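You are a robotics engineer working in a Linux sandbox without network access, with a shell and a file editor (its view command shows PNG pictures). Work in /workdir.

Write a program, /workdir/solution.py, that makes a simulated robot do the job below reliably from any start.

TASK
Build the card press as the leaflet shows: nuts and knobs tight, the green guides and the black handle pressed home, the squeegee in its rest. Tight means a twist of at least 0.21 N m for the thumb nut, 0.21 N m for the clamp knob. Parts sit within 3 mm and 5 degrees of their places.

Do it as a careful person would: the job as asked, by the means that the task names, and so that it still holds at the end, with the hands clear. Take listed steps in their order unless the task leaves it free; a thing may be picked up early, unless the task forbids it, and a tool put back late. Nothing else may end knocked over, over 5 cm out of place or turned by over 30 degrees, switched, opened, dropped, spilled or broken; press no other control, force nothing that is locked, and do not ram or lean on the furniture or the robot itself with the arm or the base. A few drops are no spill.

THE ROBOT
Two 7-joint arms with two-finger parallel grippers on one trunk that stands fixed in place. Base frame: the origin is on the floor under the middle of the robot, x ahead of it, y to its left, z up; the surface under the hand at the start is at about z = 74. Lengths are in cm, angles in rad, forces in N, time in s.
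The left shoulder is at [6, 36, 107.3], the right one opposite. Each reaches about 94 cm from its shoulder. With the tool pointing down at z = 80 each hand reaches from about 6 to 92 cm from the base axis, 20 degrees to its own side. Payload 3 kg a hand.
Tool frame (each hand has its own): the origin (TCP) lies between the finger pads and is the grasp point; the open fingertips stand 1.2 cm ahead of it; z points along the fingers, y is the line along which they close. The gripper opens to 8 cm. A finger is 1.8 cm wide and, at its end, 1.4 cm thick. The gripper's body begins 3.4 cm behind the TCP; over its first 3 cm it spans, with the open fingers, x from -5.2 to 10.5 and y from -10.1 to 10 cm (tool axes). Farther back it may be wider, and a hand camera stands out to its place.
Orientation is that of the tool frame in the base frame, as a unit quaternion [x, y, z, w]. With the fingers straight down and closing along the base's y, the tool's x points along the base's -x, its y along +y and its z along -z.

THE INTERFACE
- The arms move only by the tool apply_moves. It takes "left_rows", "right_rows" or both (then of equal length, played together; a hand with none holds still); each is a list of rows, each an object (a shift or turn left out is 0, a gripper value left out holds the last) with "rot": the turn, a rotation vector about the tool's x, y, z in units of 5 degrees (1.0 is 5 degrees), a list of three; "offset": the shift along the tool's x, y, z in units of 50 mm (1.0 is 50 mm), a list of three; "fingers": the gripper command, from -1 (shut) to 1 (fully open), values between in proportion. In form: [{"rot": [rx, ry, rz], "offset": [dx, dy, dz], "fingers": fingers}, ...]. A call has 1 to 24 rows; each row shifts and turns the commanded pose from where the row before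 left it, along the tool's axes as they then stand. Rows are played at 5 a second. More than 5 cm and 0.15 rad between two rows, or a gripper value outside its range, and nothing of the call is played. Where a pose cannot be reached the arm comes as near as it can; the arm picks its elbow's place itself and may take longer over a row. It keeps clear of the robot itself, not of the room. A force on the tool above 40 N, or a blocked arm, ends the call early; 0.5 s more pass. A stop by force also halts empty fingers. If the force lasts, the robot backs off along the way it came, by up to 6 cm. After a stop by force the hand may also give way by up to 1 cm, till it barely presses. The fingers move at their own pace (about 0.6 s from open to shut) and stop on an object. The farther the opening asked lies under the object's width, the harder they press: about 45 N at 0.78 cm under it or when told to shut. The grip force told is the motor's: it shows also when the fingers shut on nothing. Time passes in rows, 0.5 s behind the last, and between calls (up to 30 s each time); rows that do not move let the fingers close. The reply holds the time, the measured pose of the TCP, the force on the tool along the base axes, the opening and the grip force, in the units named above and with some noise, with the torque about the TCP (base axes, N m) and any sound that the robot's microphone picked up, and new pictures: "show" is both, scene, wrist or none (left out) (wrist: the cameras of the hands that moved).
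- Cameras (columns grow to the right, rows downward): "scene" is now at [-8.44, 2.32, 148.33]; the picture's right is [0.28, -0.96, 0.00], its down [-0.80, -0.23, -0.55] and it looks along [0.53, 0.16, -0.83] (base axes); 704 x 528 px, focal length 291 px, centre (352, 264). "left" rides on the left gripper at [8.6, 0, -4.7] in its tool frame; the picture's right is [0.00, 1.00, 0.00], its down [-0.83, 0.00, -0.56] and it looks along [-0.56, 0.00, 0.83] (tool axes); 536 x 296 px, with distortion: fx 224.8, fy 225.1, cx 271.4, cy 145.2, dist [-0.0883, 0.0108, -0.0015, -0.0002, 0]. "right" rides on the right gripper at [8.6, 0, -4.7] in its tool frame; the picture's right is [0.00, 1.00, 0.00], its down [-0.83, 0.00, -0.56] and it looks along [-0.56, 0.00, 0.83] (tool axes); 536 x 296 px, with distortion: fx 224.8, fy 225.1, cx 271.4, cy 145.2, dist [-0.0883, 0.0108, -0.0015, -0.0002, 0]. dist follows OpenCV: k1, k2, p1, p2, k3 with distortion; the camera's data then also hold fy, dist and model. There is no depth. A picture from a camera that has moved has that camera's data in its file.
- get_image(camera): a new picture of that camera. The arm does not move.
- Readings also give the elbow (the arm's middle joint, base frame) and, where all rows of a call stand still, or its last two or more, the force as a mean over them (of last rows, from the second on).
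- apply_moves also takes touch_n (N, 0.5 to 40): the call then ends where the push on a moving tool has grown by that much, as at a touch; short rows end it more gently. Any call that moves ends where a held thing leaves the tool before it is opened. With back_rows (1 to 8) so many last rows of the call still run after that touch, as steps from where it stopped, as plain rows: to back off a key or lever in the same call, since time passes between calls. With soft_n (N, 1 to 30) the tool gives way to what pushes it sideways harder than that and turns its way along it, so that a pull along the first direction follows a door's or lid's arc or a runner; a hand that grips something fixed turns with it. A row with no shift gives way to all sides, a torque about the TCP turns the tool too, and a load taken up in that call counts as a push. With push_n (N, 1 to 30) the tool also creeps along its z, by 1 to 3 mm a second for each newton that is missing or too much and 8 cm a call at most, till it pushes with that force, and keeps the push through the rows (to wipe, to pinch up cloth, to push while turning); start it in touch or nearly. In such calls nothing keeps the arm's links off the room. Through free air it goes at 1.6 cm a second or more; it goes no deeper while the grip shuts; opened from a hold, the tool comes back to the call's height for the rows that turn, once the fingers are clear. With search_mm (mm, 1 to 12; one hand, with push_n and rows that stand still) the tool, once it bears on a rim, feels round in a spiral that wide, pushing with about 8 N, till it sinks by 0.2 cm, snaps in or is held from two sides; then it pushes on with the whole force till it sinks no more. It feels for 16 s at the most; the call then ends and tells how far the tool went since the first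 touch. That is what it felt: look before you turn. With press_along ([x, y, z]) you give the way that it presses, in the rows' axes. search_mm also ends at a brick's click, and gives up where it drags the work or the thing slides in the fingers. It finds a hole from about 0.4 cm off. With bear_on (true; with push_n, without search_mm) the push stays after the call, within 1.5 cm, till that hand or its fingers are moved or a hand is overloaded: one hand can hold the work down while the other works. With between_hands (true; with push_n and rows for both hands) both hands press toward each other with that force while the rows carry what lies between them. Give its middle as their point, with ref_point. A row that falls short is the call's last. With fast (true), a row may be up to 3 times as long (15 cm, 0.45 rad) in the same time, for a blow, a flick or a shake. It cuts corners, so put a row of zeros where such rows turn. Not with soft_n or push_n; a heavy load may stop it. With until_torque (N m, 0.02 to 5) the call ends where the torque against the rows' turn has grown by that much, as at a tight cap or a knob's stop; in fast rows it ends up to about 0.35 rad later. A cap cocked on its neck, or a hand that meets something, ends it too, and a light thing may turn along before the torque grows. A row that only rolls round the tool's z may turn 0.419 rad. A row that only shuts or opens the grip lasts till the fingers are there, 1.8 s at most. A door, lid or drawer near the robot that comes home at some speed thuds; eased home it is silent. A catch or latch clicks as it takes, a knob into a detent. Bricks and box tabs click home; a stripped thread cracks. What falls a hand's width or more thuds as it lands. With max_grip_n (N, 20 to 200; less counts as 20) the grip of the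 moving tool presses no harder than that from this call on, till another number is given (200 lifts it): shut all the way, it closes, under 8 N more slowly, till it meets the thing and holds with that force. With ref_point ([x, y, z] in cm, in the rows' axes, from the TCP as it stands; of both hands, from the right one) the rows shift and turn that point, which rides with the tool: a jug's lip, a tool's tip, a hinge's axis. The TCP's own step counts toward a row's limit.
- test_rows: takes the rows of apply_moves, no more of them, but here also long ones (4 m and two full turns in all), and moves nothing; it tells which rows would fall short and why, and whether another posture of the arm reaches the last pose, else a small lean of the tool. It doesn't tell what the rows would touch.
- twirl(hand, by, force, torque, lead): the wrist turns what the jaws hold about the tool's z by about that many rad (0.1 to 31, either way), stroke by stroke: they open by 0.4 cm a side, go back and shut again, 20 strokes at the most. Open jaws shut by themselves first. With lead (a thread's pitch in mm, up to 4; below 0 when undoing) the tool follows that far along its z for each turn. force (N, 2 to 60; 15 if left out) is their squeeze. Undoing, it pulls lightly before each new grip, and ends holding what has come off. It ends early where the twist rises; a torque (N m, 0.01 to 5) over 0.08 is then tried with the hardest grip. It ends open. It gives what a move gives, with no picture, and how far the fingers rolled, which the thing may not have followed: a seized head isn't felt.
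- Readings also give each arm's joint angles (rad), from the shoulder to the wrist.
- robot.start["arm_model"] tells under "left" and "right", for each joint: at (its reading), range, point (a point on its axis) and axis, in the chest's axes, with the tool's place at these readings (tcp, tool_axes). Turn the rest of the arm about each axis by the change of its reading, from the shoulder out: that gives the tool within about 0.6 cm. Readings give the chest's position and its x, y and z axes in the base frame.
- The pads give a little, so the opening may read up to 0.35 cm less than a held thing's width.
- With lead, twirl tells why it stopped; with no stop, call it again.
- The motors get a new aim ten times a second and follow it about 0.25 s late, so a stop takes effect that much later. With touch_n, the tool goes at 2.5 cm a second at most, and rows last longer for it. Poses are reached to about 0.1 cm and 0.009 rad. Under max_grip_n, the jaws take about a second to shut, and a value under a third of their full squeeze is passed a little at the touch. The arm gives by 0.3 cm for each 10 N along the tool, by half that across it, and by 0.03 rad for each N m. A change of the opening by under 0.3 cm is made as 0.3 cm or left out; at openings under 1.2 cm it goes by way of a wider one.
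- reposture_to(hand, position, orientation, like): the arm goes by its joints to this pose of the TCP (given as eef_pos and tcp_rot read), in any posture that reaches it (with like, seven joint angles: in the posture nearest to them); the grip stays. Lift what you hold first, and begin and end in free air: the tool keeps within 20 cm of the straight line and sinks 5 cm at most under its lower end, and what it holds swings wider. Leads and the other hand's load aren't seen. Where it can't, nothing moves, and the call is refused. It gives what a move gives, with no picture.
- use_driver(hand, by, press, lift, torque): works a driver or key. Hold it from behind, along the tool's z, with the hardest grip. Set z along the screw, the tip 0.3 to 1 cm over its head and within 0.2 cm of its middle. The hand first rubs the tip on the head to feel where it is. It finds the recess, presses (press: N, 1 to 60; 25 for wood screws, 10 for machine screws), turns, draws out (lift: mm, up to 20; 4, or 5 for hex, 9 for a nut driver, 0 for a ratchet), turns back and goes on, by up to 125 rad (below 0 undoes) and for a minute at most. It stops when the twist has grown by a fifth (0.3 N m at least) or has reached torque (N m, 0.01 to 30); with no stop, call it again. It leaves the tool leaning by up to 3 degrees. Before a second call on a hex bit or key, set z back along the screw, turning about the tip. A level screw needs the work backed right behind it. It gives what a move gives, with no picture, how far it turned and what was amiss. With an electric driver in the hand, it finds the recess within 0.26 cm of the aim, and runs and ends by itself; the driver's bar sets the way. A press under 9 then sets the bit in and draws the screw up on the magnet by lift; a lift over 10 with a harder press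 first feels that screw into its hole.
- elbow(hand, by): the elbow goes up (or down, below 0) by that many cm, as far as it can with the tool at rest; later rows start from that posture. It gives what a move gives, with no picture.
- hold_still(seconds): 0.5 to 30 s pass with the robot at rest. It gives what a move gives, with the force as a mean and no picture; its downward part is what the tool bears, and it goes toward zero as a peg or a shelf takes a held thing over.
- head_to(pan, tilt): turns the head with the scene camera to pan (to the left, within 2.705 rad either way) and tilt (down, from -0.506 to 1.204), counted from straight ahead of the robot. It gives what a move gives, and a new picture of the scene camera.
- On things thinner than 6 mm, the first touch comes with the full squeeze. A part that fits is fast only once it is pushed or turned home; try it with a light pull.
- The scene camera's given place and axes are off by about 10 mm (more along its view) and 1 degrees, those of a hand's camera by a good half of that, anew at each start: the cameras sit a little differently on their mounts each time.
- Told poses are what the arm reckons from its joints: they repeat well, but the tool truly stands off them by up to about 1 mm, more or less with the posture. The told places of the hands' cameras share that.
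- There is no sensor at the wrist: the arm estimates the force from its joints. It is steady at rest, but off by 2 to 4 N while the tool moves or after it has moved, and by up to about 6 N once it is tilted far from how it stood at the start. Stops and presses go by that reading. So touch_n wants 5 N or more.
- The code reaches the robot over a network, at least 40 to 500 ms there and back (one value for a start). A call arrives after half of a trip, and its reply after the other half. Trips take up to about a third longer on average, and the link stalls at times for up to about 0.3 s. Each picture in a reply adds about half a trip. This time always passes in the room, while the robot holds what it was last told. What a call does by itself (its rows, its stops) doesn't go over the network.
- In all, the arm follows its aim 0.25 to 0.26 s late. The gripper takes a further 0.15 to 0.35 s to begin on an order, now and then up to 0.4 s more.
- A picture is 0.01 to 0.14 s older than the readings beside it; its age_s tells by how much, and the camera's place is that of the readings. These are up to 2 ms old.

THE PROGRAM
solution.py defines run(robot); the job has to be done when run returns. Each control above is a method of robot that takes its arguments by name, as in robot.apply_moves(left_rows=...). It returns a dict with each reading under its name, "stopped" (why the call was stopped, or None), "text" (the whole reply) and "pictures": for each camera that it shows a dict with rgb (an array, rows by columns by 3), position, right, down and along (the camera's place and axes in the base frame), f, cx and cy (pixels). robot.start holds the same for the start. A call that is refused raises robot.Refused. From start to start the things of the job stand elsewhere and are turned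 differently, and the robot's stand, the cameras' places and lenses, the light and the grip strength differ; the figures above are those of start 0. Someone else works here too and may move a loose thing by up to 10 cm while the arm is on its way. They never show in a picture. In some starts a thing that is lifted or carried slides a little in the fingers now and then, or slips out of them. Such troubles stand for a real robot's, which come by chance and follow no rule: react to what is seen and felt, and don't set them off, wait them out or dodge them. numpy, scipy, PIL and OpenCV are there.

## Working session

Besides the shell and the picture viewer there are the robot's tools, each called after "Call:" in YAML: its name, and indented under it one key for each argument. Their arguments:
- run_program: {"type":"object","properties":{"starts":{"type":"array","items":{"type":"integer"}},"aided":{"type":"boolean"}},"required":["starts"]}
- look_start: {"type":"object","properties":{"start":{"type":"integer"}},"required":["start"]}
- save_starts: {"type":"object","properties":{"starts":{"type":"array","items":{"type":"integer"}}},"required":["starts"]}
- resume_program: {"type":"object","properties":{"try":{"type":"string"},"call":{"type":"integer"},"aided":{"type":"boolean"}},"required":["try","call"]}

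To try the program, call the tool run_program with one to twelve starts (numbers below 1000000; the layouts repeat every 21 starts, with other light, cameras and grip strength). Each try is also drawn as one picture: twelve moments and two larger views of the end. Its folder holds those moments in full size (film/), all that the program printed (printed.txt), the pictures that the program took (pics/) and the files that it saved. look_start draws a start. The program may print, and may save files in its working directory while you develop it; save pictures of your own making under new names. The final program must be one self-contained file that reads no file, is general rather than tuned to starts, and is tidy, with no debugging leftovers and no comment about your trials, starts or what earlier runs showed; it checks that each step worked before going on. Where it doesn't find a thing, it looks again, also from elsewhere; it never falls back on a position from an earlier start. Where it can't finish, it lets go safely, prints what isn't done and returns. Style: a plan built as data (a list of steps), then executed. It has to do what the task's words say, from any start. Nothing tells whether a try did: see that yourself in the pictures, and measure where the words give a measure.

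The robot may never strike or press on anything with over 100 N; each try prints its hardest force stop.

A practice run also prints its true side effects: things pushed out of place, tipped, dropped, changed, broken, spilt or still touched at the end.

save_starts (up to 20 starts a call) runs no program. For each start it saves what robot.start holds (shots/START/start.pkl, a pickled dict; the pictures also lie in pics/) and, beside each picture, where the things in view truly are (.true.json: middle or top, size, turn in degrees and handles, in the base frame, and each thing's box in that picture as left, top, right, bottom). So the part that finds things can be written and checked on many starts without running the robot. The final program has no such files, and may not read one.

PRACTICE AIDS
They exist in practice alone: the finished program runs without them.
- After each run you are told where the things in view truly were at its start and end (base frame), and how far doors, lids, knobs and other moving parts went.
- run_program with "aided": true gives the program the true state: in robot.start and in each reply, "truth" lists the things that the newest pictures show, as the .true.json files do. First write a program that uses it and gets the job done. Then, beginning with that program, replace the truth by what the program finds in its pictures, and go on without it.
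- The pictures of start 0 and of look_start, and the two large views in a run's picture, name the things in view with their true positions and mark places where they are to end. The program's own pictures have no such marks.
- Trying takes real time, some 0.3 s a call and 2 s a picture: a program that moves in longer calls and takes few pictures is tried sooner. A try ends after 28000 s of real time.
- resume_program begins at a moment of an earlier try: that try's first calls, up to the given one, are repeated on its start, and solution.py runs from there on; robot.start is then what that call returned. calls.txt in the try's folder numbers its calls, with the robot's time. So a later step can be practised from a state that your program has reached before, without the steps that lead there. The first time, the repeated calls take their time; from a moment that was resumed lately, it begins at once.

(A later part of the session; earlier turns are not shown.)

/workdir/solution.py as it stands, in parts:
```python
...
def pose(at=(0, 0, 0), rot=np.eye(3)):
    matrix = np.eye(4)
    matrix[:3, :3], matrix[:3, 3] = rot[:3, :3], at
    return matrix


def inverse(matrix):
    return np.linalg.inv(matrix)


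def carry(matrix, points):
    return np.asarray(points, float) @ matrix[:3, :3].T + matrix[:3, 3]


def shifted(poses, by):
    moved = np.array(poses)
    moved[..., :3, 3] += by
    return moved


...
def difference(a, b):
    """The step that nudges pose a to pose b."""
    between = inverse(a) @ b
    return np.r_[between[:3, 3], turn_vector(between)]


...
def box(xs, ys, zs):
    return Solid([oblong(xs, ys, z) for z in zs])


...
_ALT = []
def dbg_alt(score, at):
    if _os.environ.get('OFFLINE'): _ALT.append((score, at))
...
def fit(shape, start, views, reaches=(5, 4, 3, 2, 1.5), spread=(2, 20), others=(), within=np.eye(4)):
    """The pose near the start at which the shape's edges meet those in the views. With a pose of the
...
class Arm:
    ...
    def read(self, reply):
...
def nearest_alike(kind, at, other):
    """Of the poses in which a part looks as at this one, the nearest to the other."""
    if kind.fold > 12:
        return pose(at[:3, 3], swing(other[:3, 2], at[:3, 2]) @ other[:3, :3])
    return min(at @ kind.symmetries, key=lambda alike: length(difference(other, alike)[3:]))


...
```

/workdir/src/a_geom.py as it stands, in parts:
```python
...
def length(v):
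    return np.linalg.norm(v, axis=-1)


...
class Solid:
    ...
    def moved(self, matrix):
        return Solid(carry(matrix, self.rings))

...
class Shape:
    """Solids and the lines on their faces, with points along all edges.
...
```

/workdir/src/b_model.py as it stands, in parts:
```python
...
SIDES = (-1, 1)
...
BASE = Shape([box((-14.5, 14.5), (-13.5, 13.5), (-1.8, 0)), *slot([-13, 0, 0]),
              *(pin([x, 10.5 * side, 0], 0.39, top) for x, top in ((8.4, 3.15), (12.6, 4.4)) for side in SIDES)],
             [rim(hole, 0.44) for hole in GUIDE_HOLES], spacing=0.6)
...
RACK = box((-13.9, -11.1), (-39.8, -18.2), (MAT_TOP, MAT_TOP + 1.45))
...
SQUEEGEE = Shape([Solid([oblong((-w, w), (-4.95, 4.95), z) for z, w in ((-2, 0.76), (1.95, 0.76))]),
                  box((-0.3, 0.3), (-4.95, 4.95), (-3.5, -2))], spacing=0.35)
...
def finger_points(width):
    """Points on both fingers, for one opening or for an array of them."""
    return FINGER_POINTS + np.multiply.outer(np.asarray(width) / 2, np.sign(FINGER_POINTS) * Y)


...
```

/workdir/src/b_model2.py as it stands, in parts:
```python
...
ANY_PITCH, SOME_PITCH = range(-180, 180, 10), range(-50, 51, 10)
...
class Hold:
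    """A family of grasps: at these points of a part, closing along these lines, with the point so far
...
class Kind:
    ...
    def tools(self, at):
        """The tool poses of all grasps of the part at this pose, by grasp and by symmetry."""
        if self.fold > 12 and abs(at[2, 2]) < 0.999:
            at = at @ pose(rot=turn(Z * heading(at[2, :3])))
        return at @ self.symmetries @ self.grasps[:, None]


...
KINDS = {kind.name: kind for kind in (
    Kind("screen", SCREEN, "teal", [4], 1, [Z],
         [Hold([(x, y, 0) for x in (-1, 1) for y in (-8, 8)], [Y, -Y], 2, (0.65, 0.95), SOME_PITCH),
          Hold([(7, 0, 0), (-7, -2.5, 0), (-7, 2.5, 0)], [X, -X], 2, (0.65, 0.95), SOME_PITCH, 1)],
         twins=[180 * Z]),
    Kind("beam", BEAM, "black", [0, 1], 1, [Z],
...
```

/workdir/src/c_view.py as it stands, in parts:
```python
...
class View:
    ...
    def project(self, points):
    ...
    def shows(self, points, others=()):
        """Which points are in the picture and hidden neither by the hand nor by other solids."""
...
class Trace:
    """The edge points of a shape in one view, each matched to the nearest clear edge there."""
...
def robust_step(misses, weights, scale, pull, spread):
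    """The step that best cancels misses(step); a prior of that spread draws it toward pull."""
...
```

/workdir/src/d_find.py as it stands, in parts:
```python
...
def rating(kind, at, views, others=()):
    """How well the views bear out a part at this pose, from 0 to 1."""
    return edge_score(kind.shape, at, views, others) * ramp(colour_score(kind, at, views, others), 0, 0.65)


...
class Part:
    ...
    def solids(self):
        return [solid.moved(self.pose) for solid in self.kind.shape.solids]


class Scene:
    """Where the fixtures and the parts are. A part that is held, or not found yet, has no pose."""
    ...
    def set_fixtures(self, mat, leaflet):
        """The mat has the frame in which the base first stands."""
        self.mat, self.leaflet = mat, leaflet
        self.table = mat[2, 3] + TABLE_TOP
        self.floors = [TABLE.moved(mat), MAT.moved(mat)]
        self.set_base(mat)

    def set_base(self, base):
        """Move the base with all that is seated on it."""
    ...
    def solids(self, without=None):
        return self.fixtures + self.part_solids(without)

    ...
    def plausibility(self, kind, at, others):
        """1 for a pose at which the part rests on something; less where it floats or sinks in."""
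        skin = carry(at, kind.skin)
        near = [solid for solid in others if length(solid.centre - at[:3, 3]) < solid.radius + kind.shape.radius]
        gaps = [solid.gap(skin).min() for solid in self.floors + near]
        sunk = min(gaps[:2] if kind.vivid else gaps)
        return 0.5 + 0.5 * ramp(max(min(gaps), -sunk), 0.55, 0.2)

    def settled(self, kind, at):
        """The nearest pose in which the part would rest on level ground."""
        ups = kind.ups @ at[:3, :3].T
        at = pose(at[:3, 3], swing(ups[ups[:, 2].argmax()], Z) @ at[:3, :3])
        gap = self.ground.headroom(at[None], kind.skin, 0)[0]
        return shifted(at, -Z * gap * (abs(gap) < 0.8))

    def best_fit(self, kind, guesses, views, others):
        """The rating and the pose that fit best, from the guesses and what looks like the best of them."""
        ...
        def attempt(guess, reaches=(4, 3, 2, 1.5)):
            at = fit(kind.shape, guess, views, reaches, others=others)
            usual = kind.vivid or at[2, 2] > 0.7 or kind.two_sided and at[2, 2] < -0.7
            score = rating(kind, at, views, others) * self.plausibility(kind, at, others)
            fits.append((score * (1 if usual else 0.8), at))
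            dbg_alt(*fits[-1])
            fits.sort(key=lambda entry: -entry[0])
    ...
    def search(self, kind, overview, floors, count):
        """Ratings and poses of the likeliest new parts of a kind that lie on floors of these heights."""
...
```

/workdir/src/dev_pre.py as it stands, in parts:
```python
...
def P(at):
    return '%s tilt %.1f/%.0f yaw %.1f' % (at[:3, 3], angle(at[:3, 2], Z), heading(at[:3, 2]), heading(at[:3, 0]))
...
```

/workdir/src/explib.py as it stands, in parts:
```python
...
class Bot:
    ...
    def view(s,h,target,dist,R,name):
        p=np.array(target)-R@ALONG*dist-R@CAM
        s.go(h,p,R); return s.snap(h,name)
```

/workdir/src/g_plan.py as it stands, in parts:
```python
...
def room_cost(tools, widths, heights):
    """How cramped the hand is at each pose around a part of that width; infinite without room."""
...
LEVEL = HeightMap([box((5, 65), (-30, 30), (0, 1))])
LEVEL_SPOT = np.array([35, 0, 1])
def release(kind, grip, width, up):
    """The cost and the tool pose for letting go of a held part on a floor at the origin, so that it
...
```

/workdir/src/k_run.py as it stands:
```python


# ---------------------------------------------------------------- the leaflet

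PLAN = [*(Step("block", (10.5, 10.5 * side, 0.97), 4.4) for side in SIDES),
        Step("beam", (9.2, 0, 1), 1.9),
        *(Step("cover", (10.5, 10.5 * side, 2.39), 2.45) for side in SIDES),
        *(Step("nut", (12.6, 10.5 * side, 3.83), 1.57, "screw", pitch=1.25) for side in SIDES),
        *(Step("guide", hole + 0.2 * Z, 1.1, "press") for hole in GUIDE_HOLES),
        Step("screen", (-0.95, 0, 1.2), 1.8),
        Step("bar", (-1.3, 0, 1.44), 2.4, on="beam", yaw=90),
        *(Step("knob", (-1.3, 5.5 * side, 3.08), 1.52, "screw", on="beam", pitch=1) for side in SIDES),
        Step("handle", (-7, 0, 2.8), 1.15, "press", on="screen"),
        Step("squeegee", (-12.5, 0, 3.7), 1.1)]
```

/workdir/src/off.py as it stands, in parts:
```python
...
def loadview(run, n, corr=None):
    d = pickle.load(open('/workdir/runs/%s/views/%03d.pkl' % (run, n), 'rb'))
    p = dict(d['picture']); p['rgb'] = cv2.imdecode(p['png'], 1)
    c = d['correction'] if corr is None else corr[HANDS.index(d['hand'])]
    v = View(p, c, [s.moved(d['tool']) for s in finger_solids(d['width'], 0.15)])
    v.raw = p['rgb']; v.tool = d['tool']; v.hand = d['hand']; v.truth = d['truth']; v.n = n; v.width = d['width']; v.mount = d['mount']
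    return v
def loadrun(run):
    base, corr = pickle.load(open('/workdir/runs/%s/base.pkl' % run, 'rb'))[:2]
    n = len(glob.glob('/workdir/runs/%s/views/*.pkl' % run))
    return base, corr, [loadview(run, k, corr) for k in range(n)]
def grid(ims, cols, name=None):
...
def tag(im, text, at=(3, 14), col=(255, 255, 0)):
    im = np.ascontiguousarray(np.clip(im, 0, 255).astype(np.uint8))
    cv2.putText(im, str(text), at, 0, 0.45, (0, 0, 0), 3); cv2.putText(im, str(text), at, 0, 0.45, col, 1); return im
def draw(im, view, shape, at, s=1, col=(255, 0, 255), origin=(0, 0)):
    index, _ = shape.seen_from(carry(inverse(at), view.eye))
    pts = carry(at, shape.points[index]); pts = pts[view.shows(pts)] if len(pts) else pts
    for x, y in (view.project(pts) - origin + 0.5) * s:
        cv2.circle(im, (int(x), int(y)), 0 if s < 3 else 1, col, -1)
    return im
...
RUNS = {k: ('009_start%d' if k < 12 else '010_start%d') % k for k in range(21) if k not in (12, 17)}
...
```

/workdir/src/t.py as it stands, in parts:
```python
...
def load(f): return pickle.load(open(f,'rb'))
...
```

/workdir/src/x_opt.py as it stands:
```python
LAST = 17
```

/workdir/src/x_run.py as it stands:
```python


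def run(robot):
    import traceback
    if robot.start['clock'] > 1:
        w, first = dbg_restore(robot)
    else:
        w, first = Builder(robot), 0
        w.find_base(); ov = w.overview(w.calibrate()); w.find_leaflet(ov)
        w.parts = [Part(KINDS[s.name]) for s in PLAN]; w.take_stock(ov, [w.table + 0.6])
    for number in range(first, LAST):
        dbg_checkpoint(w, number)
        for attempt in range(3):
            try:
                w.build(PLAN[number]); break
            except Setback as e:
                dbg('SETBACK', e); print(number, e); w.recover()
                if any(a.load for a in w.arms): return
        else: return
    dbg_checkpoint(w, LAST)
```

```bash
cd /workdir/src && cat > ed.py <<'E'
class F:
    def __init__(s, n): s.n = '/workdir/src/' + n; s.s = open(s.n).read()
    def __enter__(s): return s
    def __exit__(s, t, *a):
        if t is None: open(s.n, 'w').write(s.s)
    def __call__(s, a, b):
        assert s.s.count(a) == 1, (s.s.count(a), a)
        s.s = s.s.replace(a, b)
    def between(s, a, b, new):
        i = s.s.index(a); j = s.s.index(b, i) if b else len(s.s)
        s.s = s.s[:i] + new + s.s[j:]
E
python3 - <<'E'
from ed import F
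with F('b_model.py') as r:
    r('''    """The four walls of a stand for the squeegee."""
    walls = [box((0.41 * side, 0.88 * side), (-5.58, 5.58), (0, 1.28)) for side in SIDES]
''', '''    """The four walls of a stand for the squeegee."""
    walls = [box((0.41 * side, 0.88 * side), (-5.58, 5.58), (0, 1.28)) for side in SIDES]
''')
with F('d_find.py') as r:
    r.between('        def attempt(guess, reaches=(4, 3, 2, 1.5)):', '    def search(', '''        def attempt(guess, reaches=(4, 3, 2, 1.5), level=False):
            spot, lean = pose(guess[:3, 3]), 0.01 if level else 20
            at = fit(kind.shape, spot, views, reaches, (2, 2, 2, lean, lean, 20), others, inverse(spot) @ guess)
            usual = kind.vivid or at[2, 2] > 0.7 or kind.two_sided and at[2, 2] < -0.7
            score = rating(kind, at, views, others) * self.plausibility(kind, at, others)
            fits.append((score * (1 if usual else 0.8) * (1.07 if level else 1), at))
            dbg_alt(*fits[-1])
            fits.sort(key=lambda entry: -entry[0])
        for guess in guesses:
            attempt(guess)
        if not fits or fits[0][0] < 0.08:
            return 0, None
        for twin in [fits[0][1] @ twin for twin in kind.twins]:
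            attempt(twin)
        attempt(self.settled(kind, fits[0][1]), (10, 7, 5, 3, 2, 1.5))
        for guess in (fits[0][1], guesses[0]):
            attempt(self.settled(kind, guess), level=True)
        return fits[0]

''')
with F('g_plan.py') as r:
    r('''    checks = [(0, 0.7, 0.15, 0.07, np.inf), (0, None, 0.45, 0.25, np.inf), (0, 0, 0, 0.07, np.inf),
              (1.5, 0.7, 0.15, 0.07, np.inf), (0, 1.4, 0.45, 0.07, 1.5), (0, None, 1.5, 0.6, 1.5)]
''', '''    checks = [(0, 0.4, 0, 0.07, np.inf), (0, None, 0.45, 0.2, np.inf), (0, 0, 0, 0.07, np.inf),
              (1.5, 0.4, 0, 0.07, np.inf), (0, 0.7, 0.15, 0.07, 6), (0, 1.4, 0.45, 0.07, 1.5), (0, None, 1.5, 0.6, 1.5)]
''')
    r('def release(kind, grip, width, up):', 'def release(kind, grip, width, up, highest=0.15):')
    r('''    comes to lie with this direction of it up."""''', '''    comes to lie with this direction of it up. It may hang that high over the floor."""''')
    r('''    tools[:, 2, 3] = -(tools[:, 2, :3] @ carry(grip, kind.shape.corners).T).min(1)
    costs = room_cost(shifted(tools, LEVEL_SPOT), width, LEVEL) + slacks / 4
''', '''    below, fingers = (-(tools[:, 2, :3] @ points.T).min(1)
                      for points in (carry(grip, kind.shape.corners), finger_points(width + 1.4)))
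    hang = np.clip(fingers + 0.1 - below, 0, highest)
    tools[:, 2, 3] = below + hang
    costs = room_cost(shifted(tools, LEVEL_SPOT), width, LEVEL) + slacks / 4 + 8 * hang
''')
    r('cost, tool = release(kind, arm.grip, arm.width, up)', 'cost, tool = release(kind, arm.grip, arm.width, up, 0.6)')
with F('b_model2.py') as r:
    r('4, (0.55, 0.9, 1.25), SOME_PITCH)]', '4, (0.55, 0.9, 1.25, 1.4), SOME_PITCH),\n          Hold([(0, -3, 0.3), (0, 3, 0.3)], [X, -X], 4, (0.55, 0.9), SOME_PITCH, 5)]')
with F('k_run.py') as r:
    r('(-12.5, 0, 3.7)', '(-13, 0, 3.7)'); r('(-0.95, 0, 1.2)', '(-0.9, 0, 1.2)')
with F('p1.py') as r:
    r('-12.5', '-13')
E
./build.sh x_run.py x_opt.py; cat f1.py; export OMP_NUM_THREADS=1 OPENBLAS_NUM_THREADS=1
cat > t1.py <<'E'
from off import *
import solution
# re-run 'measure' on stored fits
def world(run, step):
    ck = pickle.load(open('/workdir/runs/%s/ck%s.pkl' % (run, step), 'rb'))
    w = Scene(); w.set_fixtures(pickle.load(open('/workdir/runs/%s/ck0.pkl' % run, 'rb'))['base'], ck['leaflet']); w.set_base(ck['base']); w.parts = [Part(KINDS[n], *r) for n, *r in ck['parts']]
    return w, ck
if __name__ == '__main__':
    run = '015_start0'; w, ck = world(run, 16)
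    for ns in ([197, 198], [199, 200], [201, 202]):
        vs = [loadview(run, n) for n in ns]
        for v in vs: v.white = ck['arms'][0]['white']
        part = [p for p in w.parts if p.kind.name == 'squeegee'][0]
        goal = w.base @ pose([-13, 0, 3.7]); solution._ALT.clear()
        s, at = w.best_fit(part.kind, [goal], vs, w.solids(part))
        for s, a in solution._ALT: print('%.2f' % s, difference(goal, nearest_alike(part.kind, a, goal)))
        print()
E
python3 t1.py
```

```text
from m1 import *
NAMES = dict(screen='small screen', beam='hinge beam', bar='clamp bar', squeegee='card squeegee', block='bearing block', nut='thumb nut', knob='clamp knob', guide='screen guide', cover='bearing cover', handle='lifting handle')
COUNT = dict(screen=1, beam=1, bar=1, squeegee=1, block=2, nut=2, knob=2, guide=4, cover=2, handle=1)
def nearest(views, spot, n=5):
    vs = [v for v in views if v.shows(spot[None])[0]]
    return sorted(vs, key=lambda v: length(v.eye - spot))[:n]
def work(k):
    t0 = time.time()
    base, corr, V = loadrun(RUNS[k]); whiten(base, V); T = truth(V); views = V[14:]
    import solution
    S = Scene(); S.set_fixtures(base, base @ pose([15, 0, TABLE_TOP])); ov = S.overview(views); solution.dbg = lambda *a: 0; S.find_leaflet(ov); l2 = S.leaflet
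    out = ['== %d leaflet %s score %.2f' % (k, P(inverse(base) @ l2), edge_score(Shape([LEAFLET], spacing=1), l2, views, S.fixtures[:-1]))]
    ims = []; found = []
    for name, kind in KINDS.items():
        t1 = time.time(); solution._ALT.clear(); solids = S.solids()
        keep = S.search(kind, ov, [S.table + 0.6], COUNT[name])
        if len(keep) < COUNT[name]: out.append('!! missing ' + name)
        for n, (sc, at) in enumerate(keep[:COUNT[name] + 1]):
            vs = nearest(views, at[:3, 3])
            second = sorted([round(s, 2) for s, a in solution._ALT if length((a - at)[:3, 3]) < 2 and (angle(a[:3, 2], at[:3, 2]) > 20 or kind.fold == 1 and angle(a[:3, 0], at[:3, 0]) > 20)])[-1:]
            c = carry(at, (kind.shape.corners.min(0) + kind.shape.corners.max(0)) / 2)
            t = min([t for t in T if t['name'] == NAMES[name]], key=lambda t: length(c - t['centre']), default=dict(centre=c))
            tilt = angle(at[:3, 2], Z); err = length(c - t['centre']); dt = tilt - t.get('tilt', 0)
            bad = n < COUNT[name] and (err > 0.45 or abs(dt) > 8 or sc < 0.4 or second and second[0] > sc - .05) or n == COUNT[name] and sc > 0.38
            if bad or VERBOSE: out.append('%s %s %d sc %.2f %s col %.2f err %s tilt %.0f/%s %.1fs' % ('!!' if bad else '  ', name, n, sc, [float(x) for x in second], colour_score(kind, at, vs, solids), c - t['centre'], tilt, t.get('tilt'), time.time() - t1))
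            if bad: ims.append(tag(crop(vs[0], kind.shape, at, 160), '%d %s%d %.2f' % (k, name, n, sc)))
            if n < COUNT[name]: found.append((name, at, sc))
        S.parts += [Part(kind, r[1]) for r in keep[:COUNT[name]]]
    out[0] += ' %.0fs' % (time.time() - t0)
    pickle.dump((base, l2, found), open('/workdir/v/layout%d.pkl' % k, 'wb'))
    return out, ims
if __name__ == '__main__':
    VERBOSE = len(sys.argv) == 2
    from multiprocessing import Pool
    ims = []
    for out, i in Pool(2).imap(work, list(map(int, sys.argv[1:])) or list(RUNS)):
        print('\n'.join(out)); ims += i
    if ims: grid(ims[:60], 10, 'a')
0.60 [ 0.01  0.16 -0.04 -0.2  -0.36  0.35]
0.64 [ 0.27  0.16  0.03 -0.06 -8.8   0.26]
0.51 [ 0.09  0.15  0.06  0.    0.   -0.28]
0.64 [ 0.    0.15 -0.04  0.   -0.    0.08]

0.68 [-0.1   0.11 -0.13  0.29 -0.17  0.01]
0.36 [-1.1   0.11 -0.9   0.52  2.74 -0.16]
0.72 [-0.09  0.12 -0.12  0.   -0.    0.3 ]
0.71 [-0.09  0.12 -0.12  0.    0.    0.29]

0.67 [-0.1   0.11 -0.13  0.47 -0.15 -0.17]
0.38 [-1.1   0.11 -0.9   0.5   2.96 -0.04]
0.71 [-0.1   0.12 -0.13  0.    0.    0.3 ]
0.71 [-0.1   0.13 -0.13  0.    0.    0.27]
```

```bash
cd /workdir/src && grep -n "leaflet\|v3[0-3] " ../runs/015_start17/log.txt | cut -c1-100 | head -5; ls ../runs/009_start0/views | wc -l; grep -n "leaflet\|v3[0-3] " ../runs/011_start12/log.txt | cut -c1-100 | head -5; python3 - <<'E'
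from ed import F
with F('off.py') as r:
    r("for k in range(21) if k not in (12, 17)}", "for k in range(21)}; RUNS.update({12: '011_start12', 17: '015_start17'})")
    r("    return base, corr, [loadview(run, k, corr) for k in range(n)]", """    if os.path.exists('/workdir/runs/%s/ck0.pkl' % run): n = 31; base = pickle.load(open('/workdir/runs/%s/ck0.pkl' % run, 'rb'))['base']
    return base, corr, [loadview(run, k, corr) for k in range(n)]""")
with F('f1.py') as r:
    r('V[14:]', 'V[-18:]')
E
export OMP_NUM_THREADS=1 OPENBLAS_NUM_THREADS=1; time python3 f1.py 2>&1 | cut -c1-150
```

```text
63:[61 106 92]     l 1  v30 [39.17 27.66 94.19] e [ 0.02 -0.02  0.05] [-0.1  0.  -0.1] F [ 0.  1. -1
65:[63 109 95]     l 1  v31 [55.16 27.77 94.13] e [ 0.01  0.08 -0.01] [-0.1 -0.  -0.1] F [-1.  0. -0
67:[65 112 98]     l 1  v32 [64.58 27.69 92.88] e [ 0.   -0.01  0.01] [-0.1  0.1 -0.1] F [-1. -1. -1
69:[65 112 99] leaflet 0.83 [22.8 -0.6 -2.9] tilt 0.0/14 yaw -2.0
94:[69 146 190]     r 1  v33 [56.17 -8.45 82.14] e [ 0.09 -0.02 -0.05] [ 0.1 -0.2 -0.1] F [ 1. -2.  
32
61:[59 122 79]     l 1  v30 [29.25 22.72 93.95] e [0.01 0.01 0.01] [ 0.1  0.1 -0.2] F [-2. -1. -2.] 
63:[61 125 81]     l 1  v31 [45.23 22.72 93.94] e [-0.02 -0.01  0.  ] [ 0.1  0.1 -0.2] F [-1. -0. -2
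65:[63 129 84]     l 1  v32 [61.29 22.79 93.95] e [0.05 0.03 0.01] [-0.3  0.1  0.3] F [-2. -0.  0.] 
67:[63 129 86] leaflet 0.8 [24.2   0.96 -2.9 ] tilt 0.0/42 yaw 2.9
91:[66 157 130]     l 1  v33 [46.56 -7.28 83.38] e [-0.02 -0.03  0.09] [-0.1  0.   0. ] F [-1.  1. -
== 0 leaflet [22.55 -2.54 -2.9 ] tilt 0.0/-89 yaw -0.0 score 0.55 18s
== 1 leaflet [22.55  2.05 -2.9 ] tilt 0.0/-109 yaw 4.3 score 0.46 19s
!! guide 3 sc 0.30 [0.21] col 0.90 err [ 0.09 -0.08  0.19] tilt 109/96 1.1s
== 2 leaflet [24.42 -2.03 -2.9 ] tilt 0.0/-153 yaw -2.3 score 0.53 19s
== 3 leaflet [19.38  0.41 -2.9 ] tilt 0.0/112 yaw -1.7 score 0.44 19s
!! squeegee 1 sc 0.48 [] col 0.96 err [  0.03 -58.64   1.9 ] tilt 6/0 2.1s
!! guide 3 sc 0.30 [0.27] col 0.77 err [ 0.09 -0.02  0.1 ] tilt 114/114 1.4s
!! cover 2 sc 0.43 [] col 0.79 err [15.86 18.72  0.44] tilt 108/0 2.2s
== 4 leaflet [24.39  0.23 -2.9 ] tilt 0.0/-107 yaw -0.0 score 0.45 19s
!! guide 3 sc 0.38 [0.18] col 0.88 err [-0.15  0.03  0.12] tilt 114/114 1.2s
== 5 leaflet [22.13 -0.89 -2.9 ] tilt 0.0/-108 yaw 7.0 score 0.61 19s
!! squeegee 1 sc 0.40 [] col 0.84 err [  2.01 -62.95   1.58] tilt 3/0 2.1s
== 6 leaflet [22.68  0.77 -2.9 ] tilt 0.0/124 yaw -2.3 score 0.57 19s
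!! squeegee 1 sc 0.47 [] col 0.94 err [  0.01 -58.18   1.58] tilt 5/0 2.0s
!! cover 2 sc 0.49 [] col 0.87 err [-18.74  35.59   3.44] tilt 99/0 2.1s
== 7 leaflet [23.52  0.06 -2.9 ] tilt 0.0/-56 yaw -0.7 score 0.51 19s
!! guide 3 sc 0.20 [0.18] col 0.70 err [ 0.02 -0.   -0.04] tilt 99/114 1.2s
== 8 leaflet [21.37 -1.5  -2.9 ] tilt 0.0/142 yaw 2.7 score 0.52 19s
!! bar 1 sc 0.40 [] col 0.66 err [-0.07 -6.    0.22] tilt 0/0 1.6s
!! squeegee 1 sc 0.38 [] col 0.95 err [  2.84 -52.02   1.77] tilt 8/0 2.1s
== 9 leaflet [23.87 -1.53 -2.9 ] tilt 0.0/-105 yaw 2.2 score 0.67 18s
== 10 leaflet [19.48 -0.54 -2.9 ] tilt 0.0/-117 yaw 0.1 score 0.46 18s
!! squeegee 1 sc 0.41 [] col 0.84 err [  0.17 -62.47   1.45] tilt 1/0 2.1s
== 11 leaflet [24.57  1.53 -2.9 ] tilt 0.0/120 yaw -5.6 score 0.58 19s
== 12 leaflet [24.33  0.42 -2.9 ] tilt 0.0/38 yaw 2.9 score 0.53 18s
!! guide 3 sc 0.15 [0.13] col 0.81 err [ 0.17 -0.29 -0.7 ] tilt 148/114 1.3s
== 13 leaflet [23.87 -2.19 -2.9 ] tilt 0.0/111 yaw 3.5 score 0.65 18s
== 14 leaflet [19.77  2.1  -2.9 ] tilt 0.0/104 yaw -1.1 score 0.56 19s
== 15 leaflet [21.32 -0.39 -2.9 ] tilt 0.0/-107 yaw 1.6 score 0.49 19s
!! bar 1 sc 0.46 [] col 0.71 err [0.01 5.07 0.06] tilt 0/0 1.5s
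== 16 leaflet [24.61  2.89 -2.9 ] tilt 0.0/157 yaw -3.4 score 0.58 19s
== 17 leaflet [22.76 -0.36 -2.9 ] tilt 0.0/124 yaw -2.2 score 0.53 19s
!! cover 2 sc 0.44 [] col 0.88 err [18.78 18.51  0.35] tilt 110/0 2.3s
== 18 leaflet [23.62 -2.62 -2.9 ] tilt 0.0/-118 yaw 2.2 score 0.58 18s
== 19 leaflet [24.2  -2.61 -2.9 ] tilt 0.0/-101 yaw 1.7 score 0.49 18s
== 20 leaflet [20.57  1.35 -2.9 ] tilt 0.0/-165 yaw -5.4 score 0.50 19s
!! cover 2 sc 0.39 [0.28] col 0.85 err [16.67 30.01  0.54] tilt 69/12 2.2s
real	3m26.529s
user	6m24.852s
sys	0m4.323s
```

```bash
cd /workdir/src && sed -i 's/n = 31; base/n = 33; base/' off.py; export OMP_NUM_THREADS=1 OPENBLAS_NUM_THREADS=1; python3 f1.py 12 17 | cut -c1-150; time python3 p1.py 2>&1 | cut -c1-330
```

```text
== 12 leaflet [24.31  0.91 -2.9 ] tilt 0.0/36 yaw 2.8 score 0.52 19s
!! guide 3 sc 0.15 [0.13] col 0.81 err [ 0.17 -0.29 -0.7 ] tilt 148/114 1.3s
!! cover 2 sc 0.54 [0.22] col 0.87 err [22.26 12.1   0.3 ] tilt 64/0 2.4s
== 17 leaflet [22.79 -0.41 -2.9 ] tilt 0.0/114 yaw -2.2 score 0.52 19s
!! cover 2 sc 0.44 [] col 0.88 err [18.78 18.51  0.35] tilt 110/0 2.4s
0 (10s) bl:L0 bl:L19 be:L0 co:L0 co:L10 nu:L0 nu:L0 gu:L2>2,L48 gu:L44>22,R48 gu:R20>44,R48 gu:L20>14,R44>22,R48 sc:L0 ba:L0 kn:L0 kn:L0 ha:L0 sq:L0
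1 (10s) bl:L0 bl:L0 be:L10 co:L0 co:R0 nu:L0 nu:R0 gu:R44>22,R48 gu:R39>22,R48 gu:L37>32,R48 gu:L20>48,R48 sc:L0 ba:R0 kn:L19 kn:R30>46,R50>33,L0 ha:R0 sq:L0
2 (9s) bl:L0 bl:L0 be:L0 co:L0 co:R0 nu:L0 nu:L0 gu:R44>22,R48 gu:R44>22,R48 gu:L20>48,R48 gu:L20>48,R48 sc:L0 ba:L0 kn:R0 kn:R0 ha:L0 sq:R11
3 (10s) bl:L0 bl:L0 be:L0 co:L0 co:R0 nu:L0 nu:L45 gu:L44>22,R48 gu:R34>28,R48 gu:L34>28,R48 gu:!!NOGRASP([ 18.75 -25.5   -1.63] tilt 114.0/-23 yaw 156.6 d0) sc:L0 ba:R0 kn:R0 kn:R0 ha:L0 sq:L0
4 (10s) bl:L0 bl:L0 be:L0 co:L0 co:R0 nu:L0 nu:L0 gu:L31>18,L48 gu:R44>22,R48 gu:R34>28,R48 gu:R14>44,R48 sc:L0 ba:L5 kn:L0 kn:R0>0,L0 ha:L0 sq:L0
5 (11s) bl:L0 bl:L4 be:L0 co:L0 co:L0 nu:L0 nu:R50>26,L0 gu:L28>42,L48 gu:R34>28,R48 gu:R15>6,L44>22,R48 gu:!!NOGRASP([-14.84 -37.57  -0.75] tilt 114.0/150 yaw -29.5 d0) sc:L0 ba:R0 kn:L0 kn:L23>30,L0 ha:R0 sq:L0
6 (9s) bl:L0 bl:L0 be:L0 co:L0 co:L12 nu:L0 nu:L12 gu:L1 gu:R11>2,R48 gu:R44>22,R48 gu:L20>48,R48 sc:L0 ba:R6 kn:L0 kn:R30>46,L0 ha:R0 sq:L10
7 (10s) bl:L0 bl:R30 be:L0 co:L0 co:R16 nu:L0 nu:L0 gu:L14>18,L48 gu:R29>22,R48 gu:R24>42,R48 gu:L32>48,R48 sc:L0 ba:L0 kn:L0 kn:R0 ha:L0 sq:L2
8 (14s) bl:L0 bl:!!NOGRASP([ 22.29 -33.13  -1.93] tilt 0.0/146 yaw -19.1 d0) be:L0 co:L10 co:L11 nu:L0 nu:R0>0,L0 gu:R44>22,L48 gu:L34>28,L48 gu:L34>28,R48 gu:L44>22,R48 sc:L0 ba:R10>10,L0 kn:R0>0,L0 kn:R0>0,L0 ha:R0>0,L0 sq:L0
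9 (10s) bl:L0 bl:R10 be:L0 co:L0 co:R0 nu:L0 nu:R0 gu:R2>2,R48 gu:L16>32,R48 gu:L34>28,R48 gu:L24>34,R48 sc:L0 ba:R0 kn:L0 kn:L0 ha:R0 sq:L10
10 (10s) bl:L0 bl:R0 be:L0 co:L0 co:L0 nu:L0 nu:L50 gu:R2>2,R48 gu:L44>22,R48 gu:L34>28,R48 gu:R20>44,R48 sc:L0 ba:R0 kn:L0 kn:L0 ha:R0 sq:L10
11 (10s) bl:L0 bl:L0 be:L0 co:L0 co:R0 nu:L0 nu:R14 gu:R34>28,R48 gu:L24>34,R48 gu:L28>42,R48 gu:L20>48,R48 sc:L0 ba:L0 kn:L0 kn:R30>46,R50>33,L0 ha:L0 sq:L1
12 (10s) bl:L0 bl:R15 be:L0 co:L0 co:L0 nu:L0 nu:L0 gu:L13>22,R48 gu:R44>22,R48 gu:L34>32,L48 gu:R8>26,L44>22,L48 sc:L0 ba:L0 kn:L0 kn:L0 ha:L0 sq:R20
13 (10s) bl:L0 bl:R15 be:L0 co:L0 co:L0 nu:L0 nu:R0 gu:L44>22,L48 gu:R24>34,R48 gu:L24>34,R48 gu:L20>48,R48 sc:L0 ba:L0 kn:L0 kn:L0 ha:L0 sq:L10
14 (9s) bl:L0 bl:L0 be:L0 co:L0 co:L0 nu:L0 nu:R13 gu:R17>14,L48 gu:L24>34,R48 gu:R14>44,R48 gu:L20>48,R48 sc:L0 ba:L0 kn:L0 kn:L10 ha:R0 sq:L19
15 (9s) bl:L0 bl:L0 be:L0 co:L12 co:R0 nu:L0 nu:!!NOGRASP([-15.1  -24.94  -1.01] tilt 0.0/1 yaw -156.2 d0) gu:R44>22,L48 gu:R34>28,L48 gu:R34>28,R48 gu:R20>48,R48 sc:L0 ba:L0 kn:L0 kn:L0 ha:R0 sq:L0
16 (10s) bl:L0 bl:R0 be:L0 co:L10 co:R0 nu:L0 nu:R0 gu:L11>2,R48 gu:R44>22,R48 gu:R34>28,R48 gu:R4>4,R44>22,R48 sc:L0 ba:R0 kn:L0 kn:R0 ha:L0 sq:L1
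17 (10s) bl:L0 bl:L13 be:L0 co:L0 co:R8 nu:L0 nu:L0 gu:L34>28,R48 gu:R44>22,R48 gu:L32>48,R48 gu:R20>14,R44>22,R48 sc:L0 ba:R0 kn:L0 kn:L25>30,L0 ha:R0 sq:L2
18 (11s) bl:L0 bl:L50>33,L0 be:L0 co:L0 co:R16 nu:L0 nu:L0 gu:R34>28,L48 gu:L34>28,L48 gu:L34>32,R48 gu:R34>32,R48 sc:L0 ba:R0>0,L0 kn:R0>0,L0 kn:R10>10,L0 ha:L0 sq:L1
19 (11s) bl:L0 bl:L0 be:L0 co:L0 co:L9 nu:L0 nu:R10>0,L0 gu:L44>22,L48 gu:L34>28,L48 gu:L28>42,R48 gu:L15>6,R44>22,R48 sc:L0 ba:L6 kn:L9 kn:L10 ha:L0 sq:L1
20 (10s) bl:L0 bl:L0 be:L0 co:L0 co:R4 nu:L0 nu:L0 gu:R34>28,L48 gu:R34>32,R48 gu:L37>32,R48 gu:L28>4,L44>22,L48 sc:L0 ba:L10 kn:L0 kn:R25>20,L0 ha:L0 sq:L1
real	1m52.311s
user	3m33.378s
sys	0m0.734s
```

```bash
cd /workdir/src && cat > t2.py <<'E'
from off import *
ims = []
for k, name, xy in [(3, 'guide', (18.75, -25.5)), (5, 'guide', (-14.8, -37.6)), (8, 'block', (22.3, -33)), (15, 'nut', (-15.1, -24.9)), (12, 'guide', (-15, -30))]:
    base, leaf, found = pickle.load(open('/workdir/v/layout%d.pkl' % k, 'rb'))
    _, corr, V = loadrun(RUNS[k]); V = V[-18:]
    at = min([a for n, a, s in found if n == name], key=lambda a: length((inverse(base) @ a)[:2, 3] - xy))
    print(k, P(base), '|', P(inverse(base) @ at), '|', P(at), 'leaf', P(inverse(base) @ leaf))
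    vs = sorted([v for v in V if v.shows(at[None, :3, 3])[0]], key=lambda v: length(v.eye - at[:3, 3]))[:4]
    for v in vs:
        c = v.project(at[:3, 3]).astype(int); r = 50; s = 3
        im = cv2.warpAffine(v.raw, np.array([[s, 0, (0.5 - c[0] + r) * s - .5], [0, s, (0.5 - c[1] + r) * s - .5]], float), (300, 300), flags=cv2.INTER_CUBIC)
        draw(im, v, KINDS[name].shape, at, 2.999, origin=c - r); draw(im, v, Shape([RACK], spacing=.5), base, 2.999, (255, 255, 0), c - r)
        ims.append(tag(im, k))
grid(ims, 4, 'a')
E
python3 t2.py
```

```text
3 [48.47 12.98 76.9 ] tilt 0.0/88 yaw 0.2 | [ 18.75 -25.5   -1.64] tilt 114.0/-23 yaw 156.6 | [ 67.32 -12.45  75.27] tilt 114.0/-23 yaw 156.8 leaf [19.38  0.41 -2.9 ] tilt 0.0/112 yaw -1.7
5 [48.46 22.95 76.88] tilt 0.0/76 yaw -0.1 | [-14.84 -37.57  -0.66] tilt 114.0/150 yaw -29.5 | [ 33.53 -14.59  76.22] tilt 114.0/150 yaw -29.7 leaf [22.13 -0.89 -2.9 ] tilt 0.0/-108 yaw 7.0
8 [68.49 23.04 76.9 ] tilt 0.0/92 yaw 0.1 | [ 22.29 -33.13  -1.96] tilt 0.0/-37 yaw -19.1 | [ 90.82 -10.07  74.95] tilt 0.0/-37 yaw -19.0 leaf [21.37 -1.5  -2.9 ] tilt 0.0/142 yaw 2.7
15 [53.46 22.97 76.98] tilt 0.0/62 yaw -0.2 | [-15.1  -24.94  -1.01] tilt 0.0/-172 yaw -156.2 | [38.27 -1.91 75.97] tilt 0.0/-178 yaw -156.4 leaf [21.32 -0.39 -2.9 ] tilt 0.0/-107 yaw 1.6
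12 [43.46 13.08 76.87] tilt 0.0/-138 yaw 0.1 | [-14.88 -16.43  -0.79] tilt 114.0/-74 yaw 139.7 | [28.6  -3.38 76.08] tilt 114.0/-74 yaw 139.8 leaf [24.31  0.91 -2.9 ] tilt 0.0/36 yaw 2.8
```

View /workdir/v/a.png

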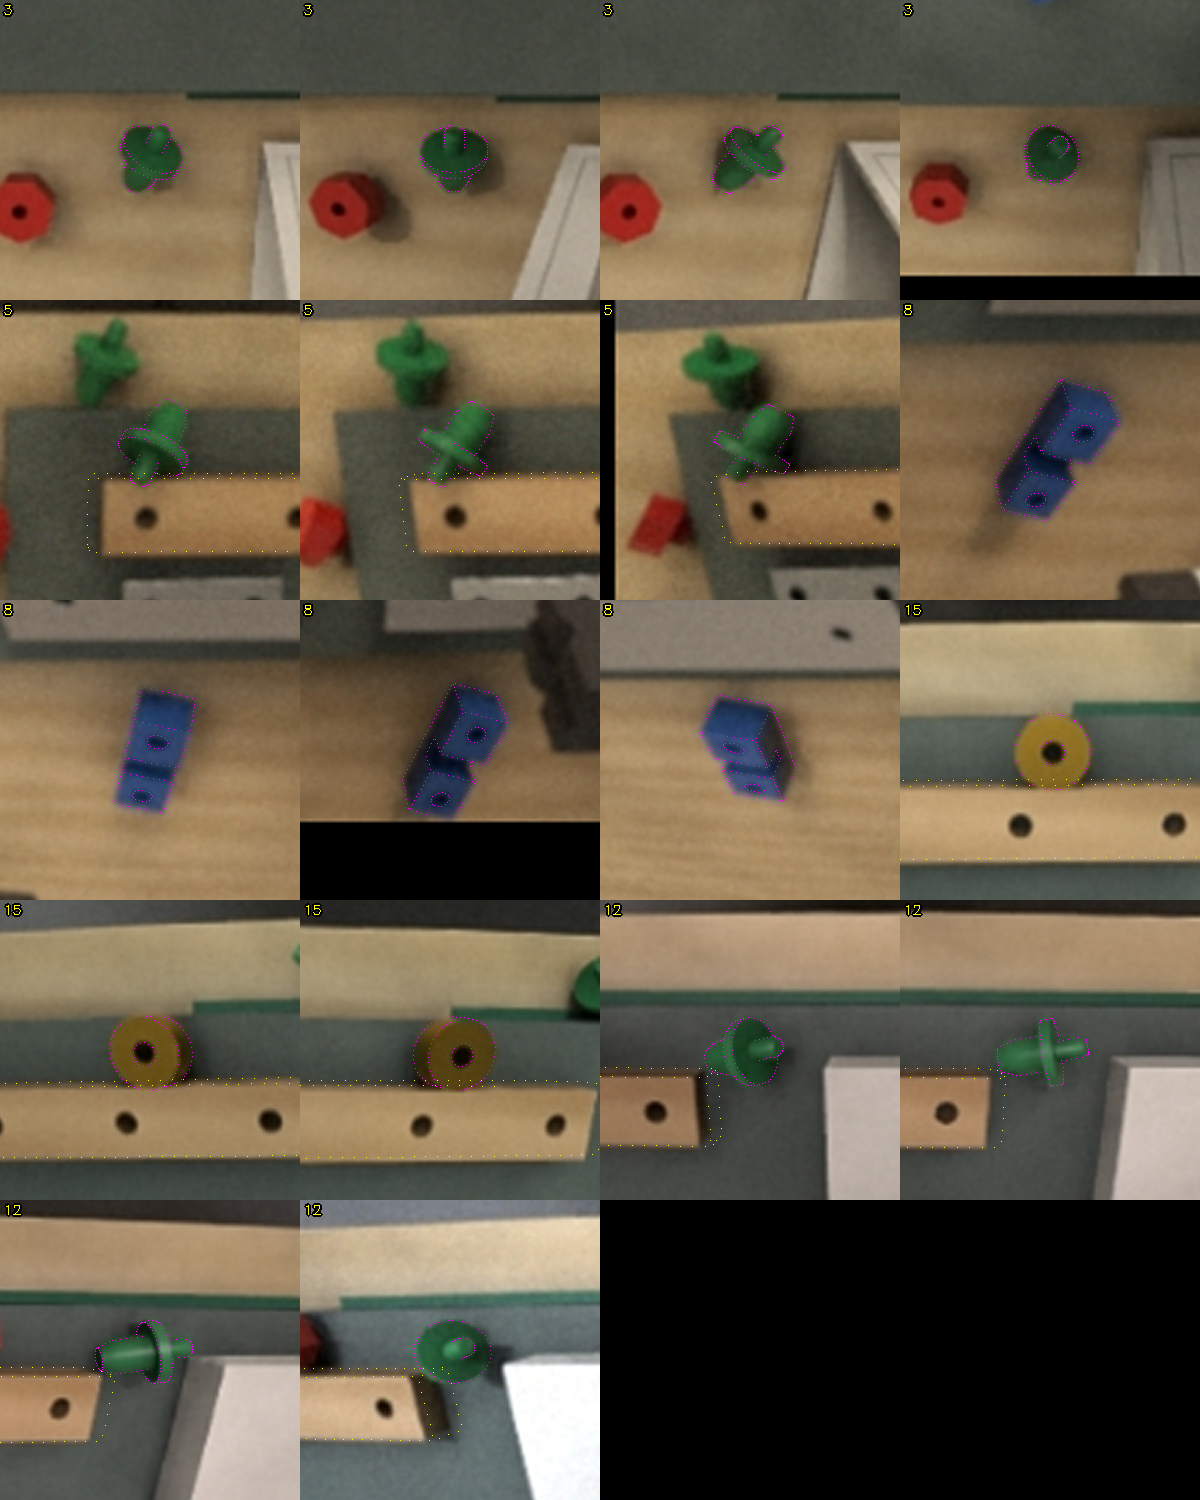

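```bash
cd /workdir/src && cat > t3.py <<'E'
from off import *
def refine(make, p0, at, views, others=()):
    p = np.array(p0, float)
    for reach in (6, 4, 3, 2, 1.5):
        sh = make(p); tr = [Trace(v, sh, at, reach, others) for v in views]
        lo, hi = p[0::2], p[1::2]
        def misses(step):
            q = p + step; out = []
            for t in tr:
                pts = q[0::2] + (t.points - lo) / (hi - lo) * (q[1::2] - q[0::2])
                out.append(((t.view.project(carry(at, pts)) - t.targets) * t.normals).sum(1))
            return np.concatenate(out)
        p = p + robust_step(misses, np.concatenate([t.weights for t in tr]), .6 * reach, np.array(p0) - p, np.full(6, .5))
    return p
mk = lambda p: Shape([box(p[0:2], p[2:4], p[4:6])], spacing=.4)
R = []; M = []; H = []
for k in (0, 1, 3, 5, 6, 9, 10, 15, 18, 20):
    base, corr, V = loadrun(RUNS[k]); V = V[-18:]
    R.append(refine(mk, [-13.8, -11.2, -39.3, -18.7, -2.02, -.57], base, V)); M.append(refine(mk, [-16.5, 16.5, -43, 43, -2.9, -2.02], base, V, [s.moved(base) for s in BASE.solids]))
    H.append(refine(mk, [-14.4, -12.6, 23.4, 34.6, -2.02, -.72], base, V, [s.moved(base @ pose([-13.5, 29, 1.7])) for s in SQUEEGEE.solids]))
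for a in (R, M, H): print(np.median(a, 0), np.std(a, 0))
E
python3 t3.py
```

```text
[-13.92 -11.03 -39.32 -18.7   -0.59  -0.58] [0.1  0.09 0.02 0.02 0.38 0.01]
[-16.49  16.63 -43.04  42.96  -2.9   -2.1 ] [0.17 0.07 0.05 0.05 0.33 0.5 ]
[-14.11 -12.61  23.42  34.56  -2.    -0.65] [0.16 0.16 0.14 0.07 0.32 0.3 ]
```

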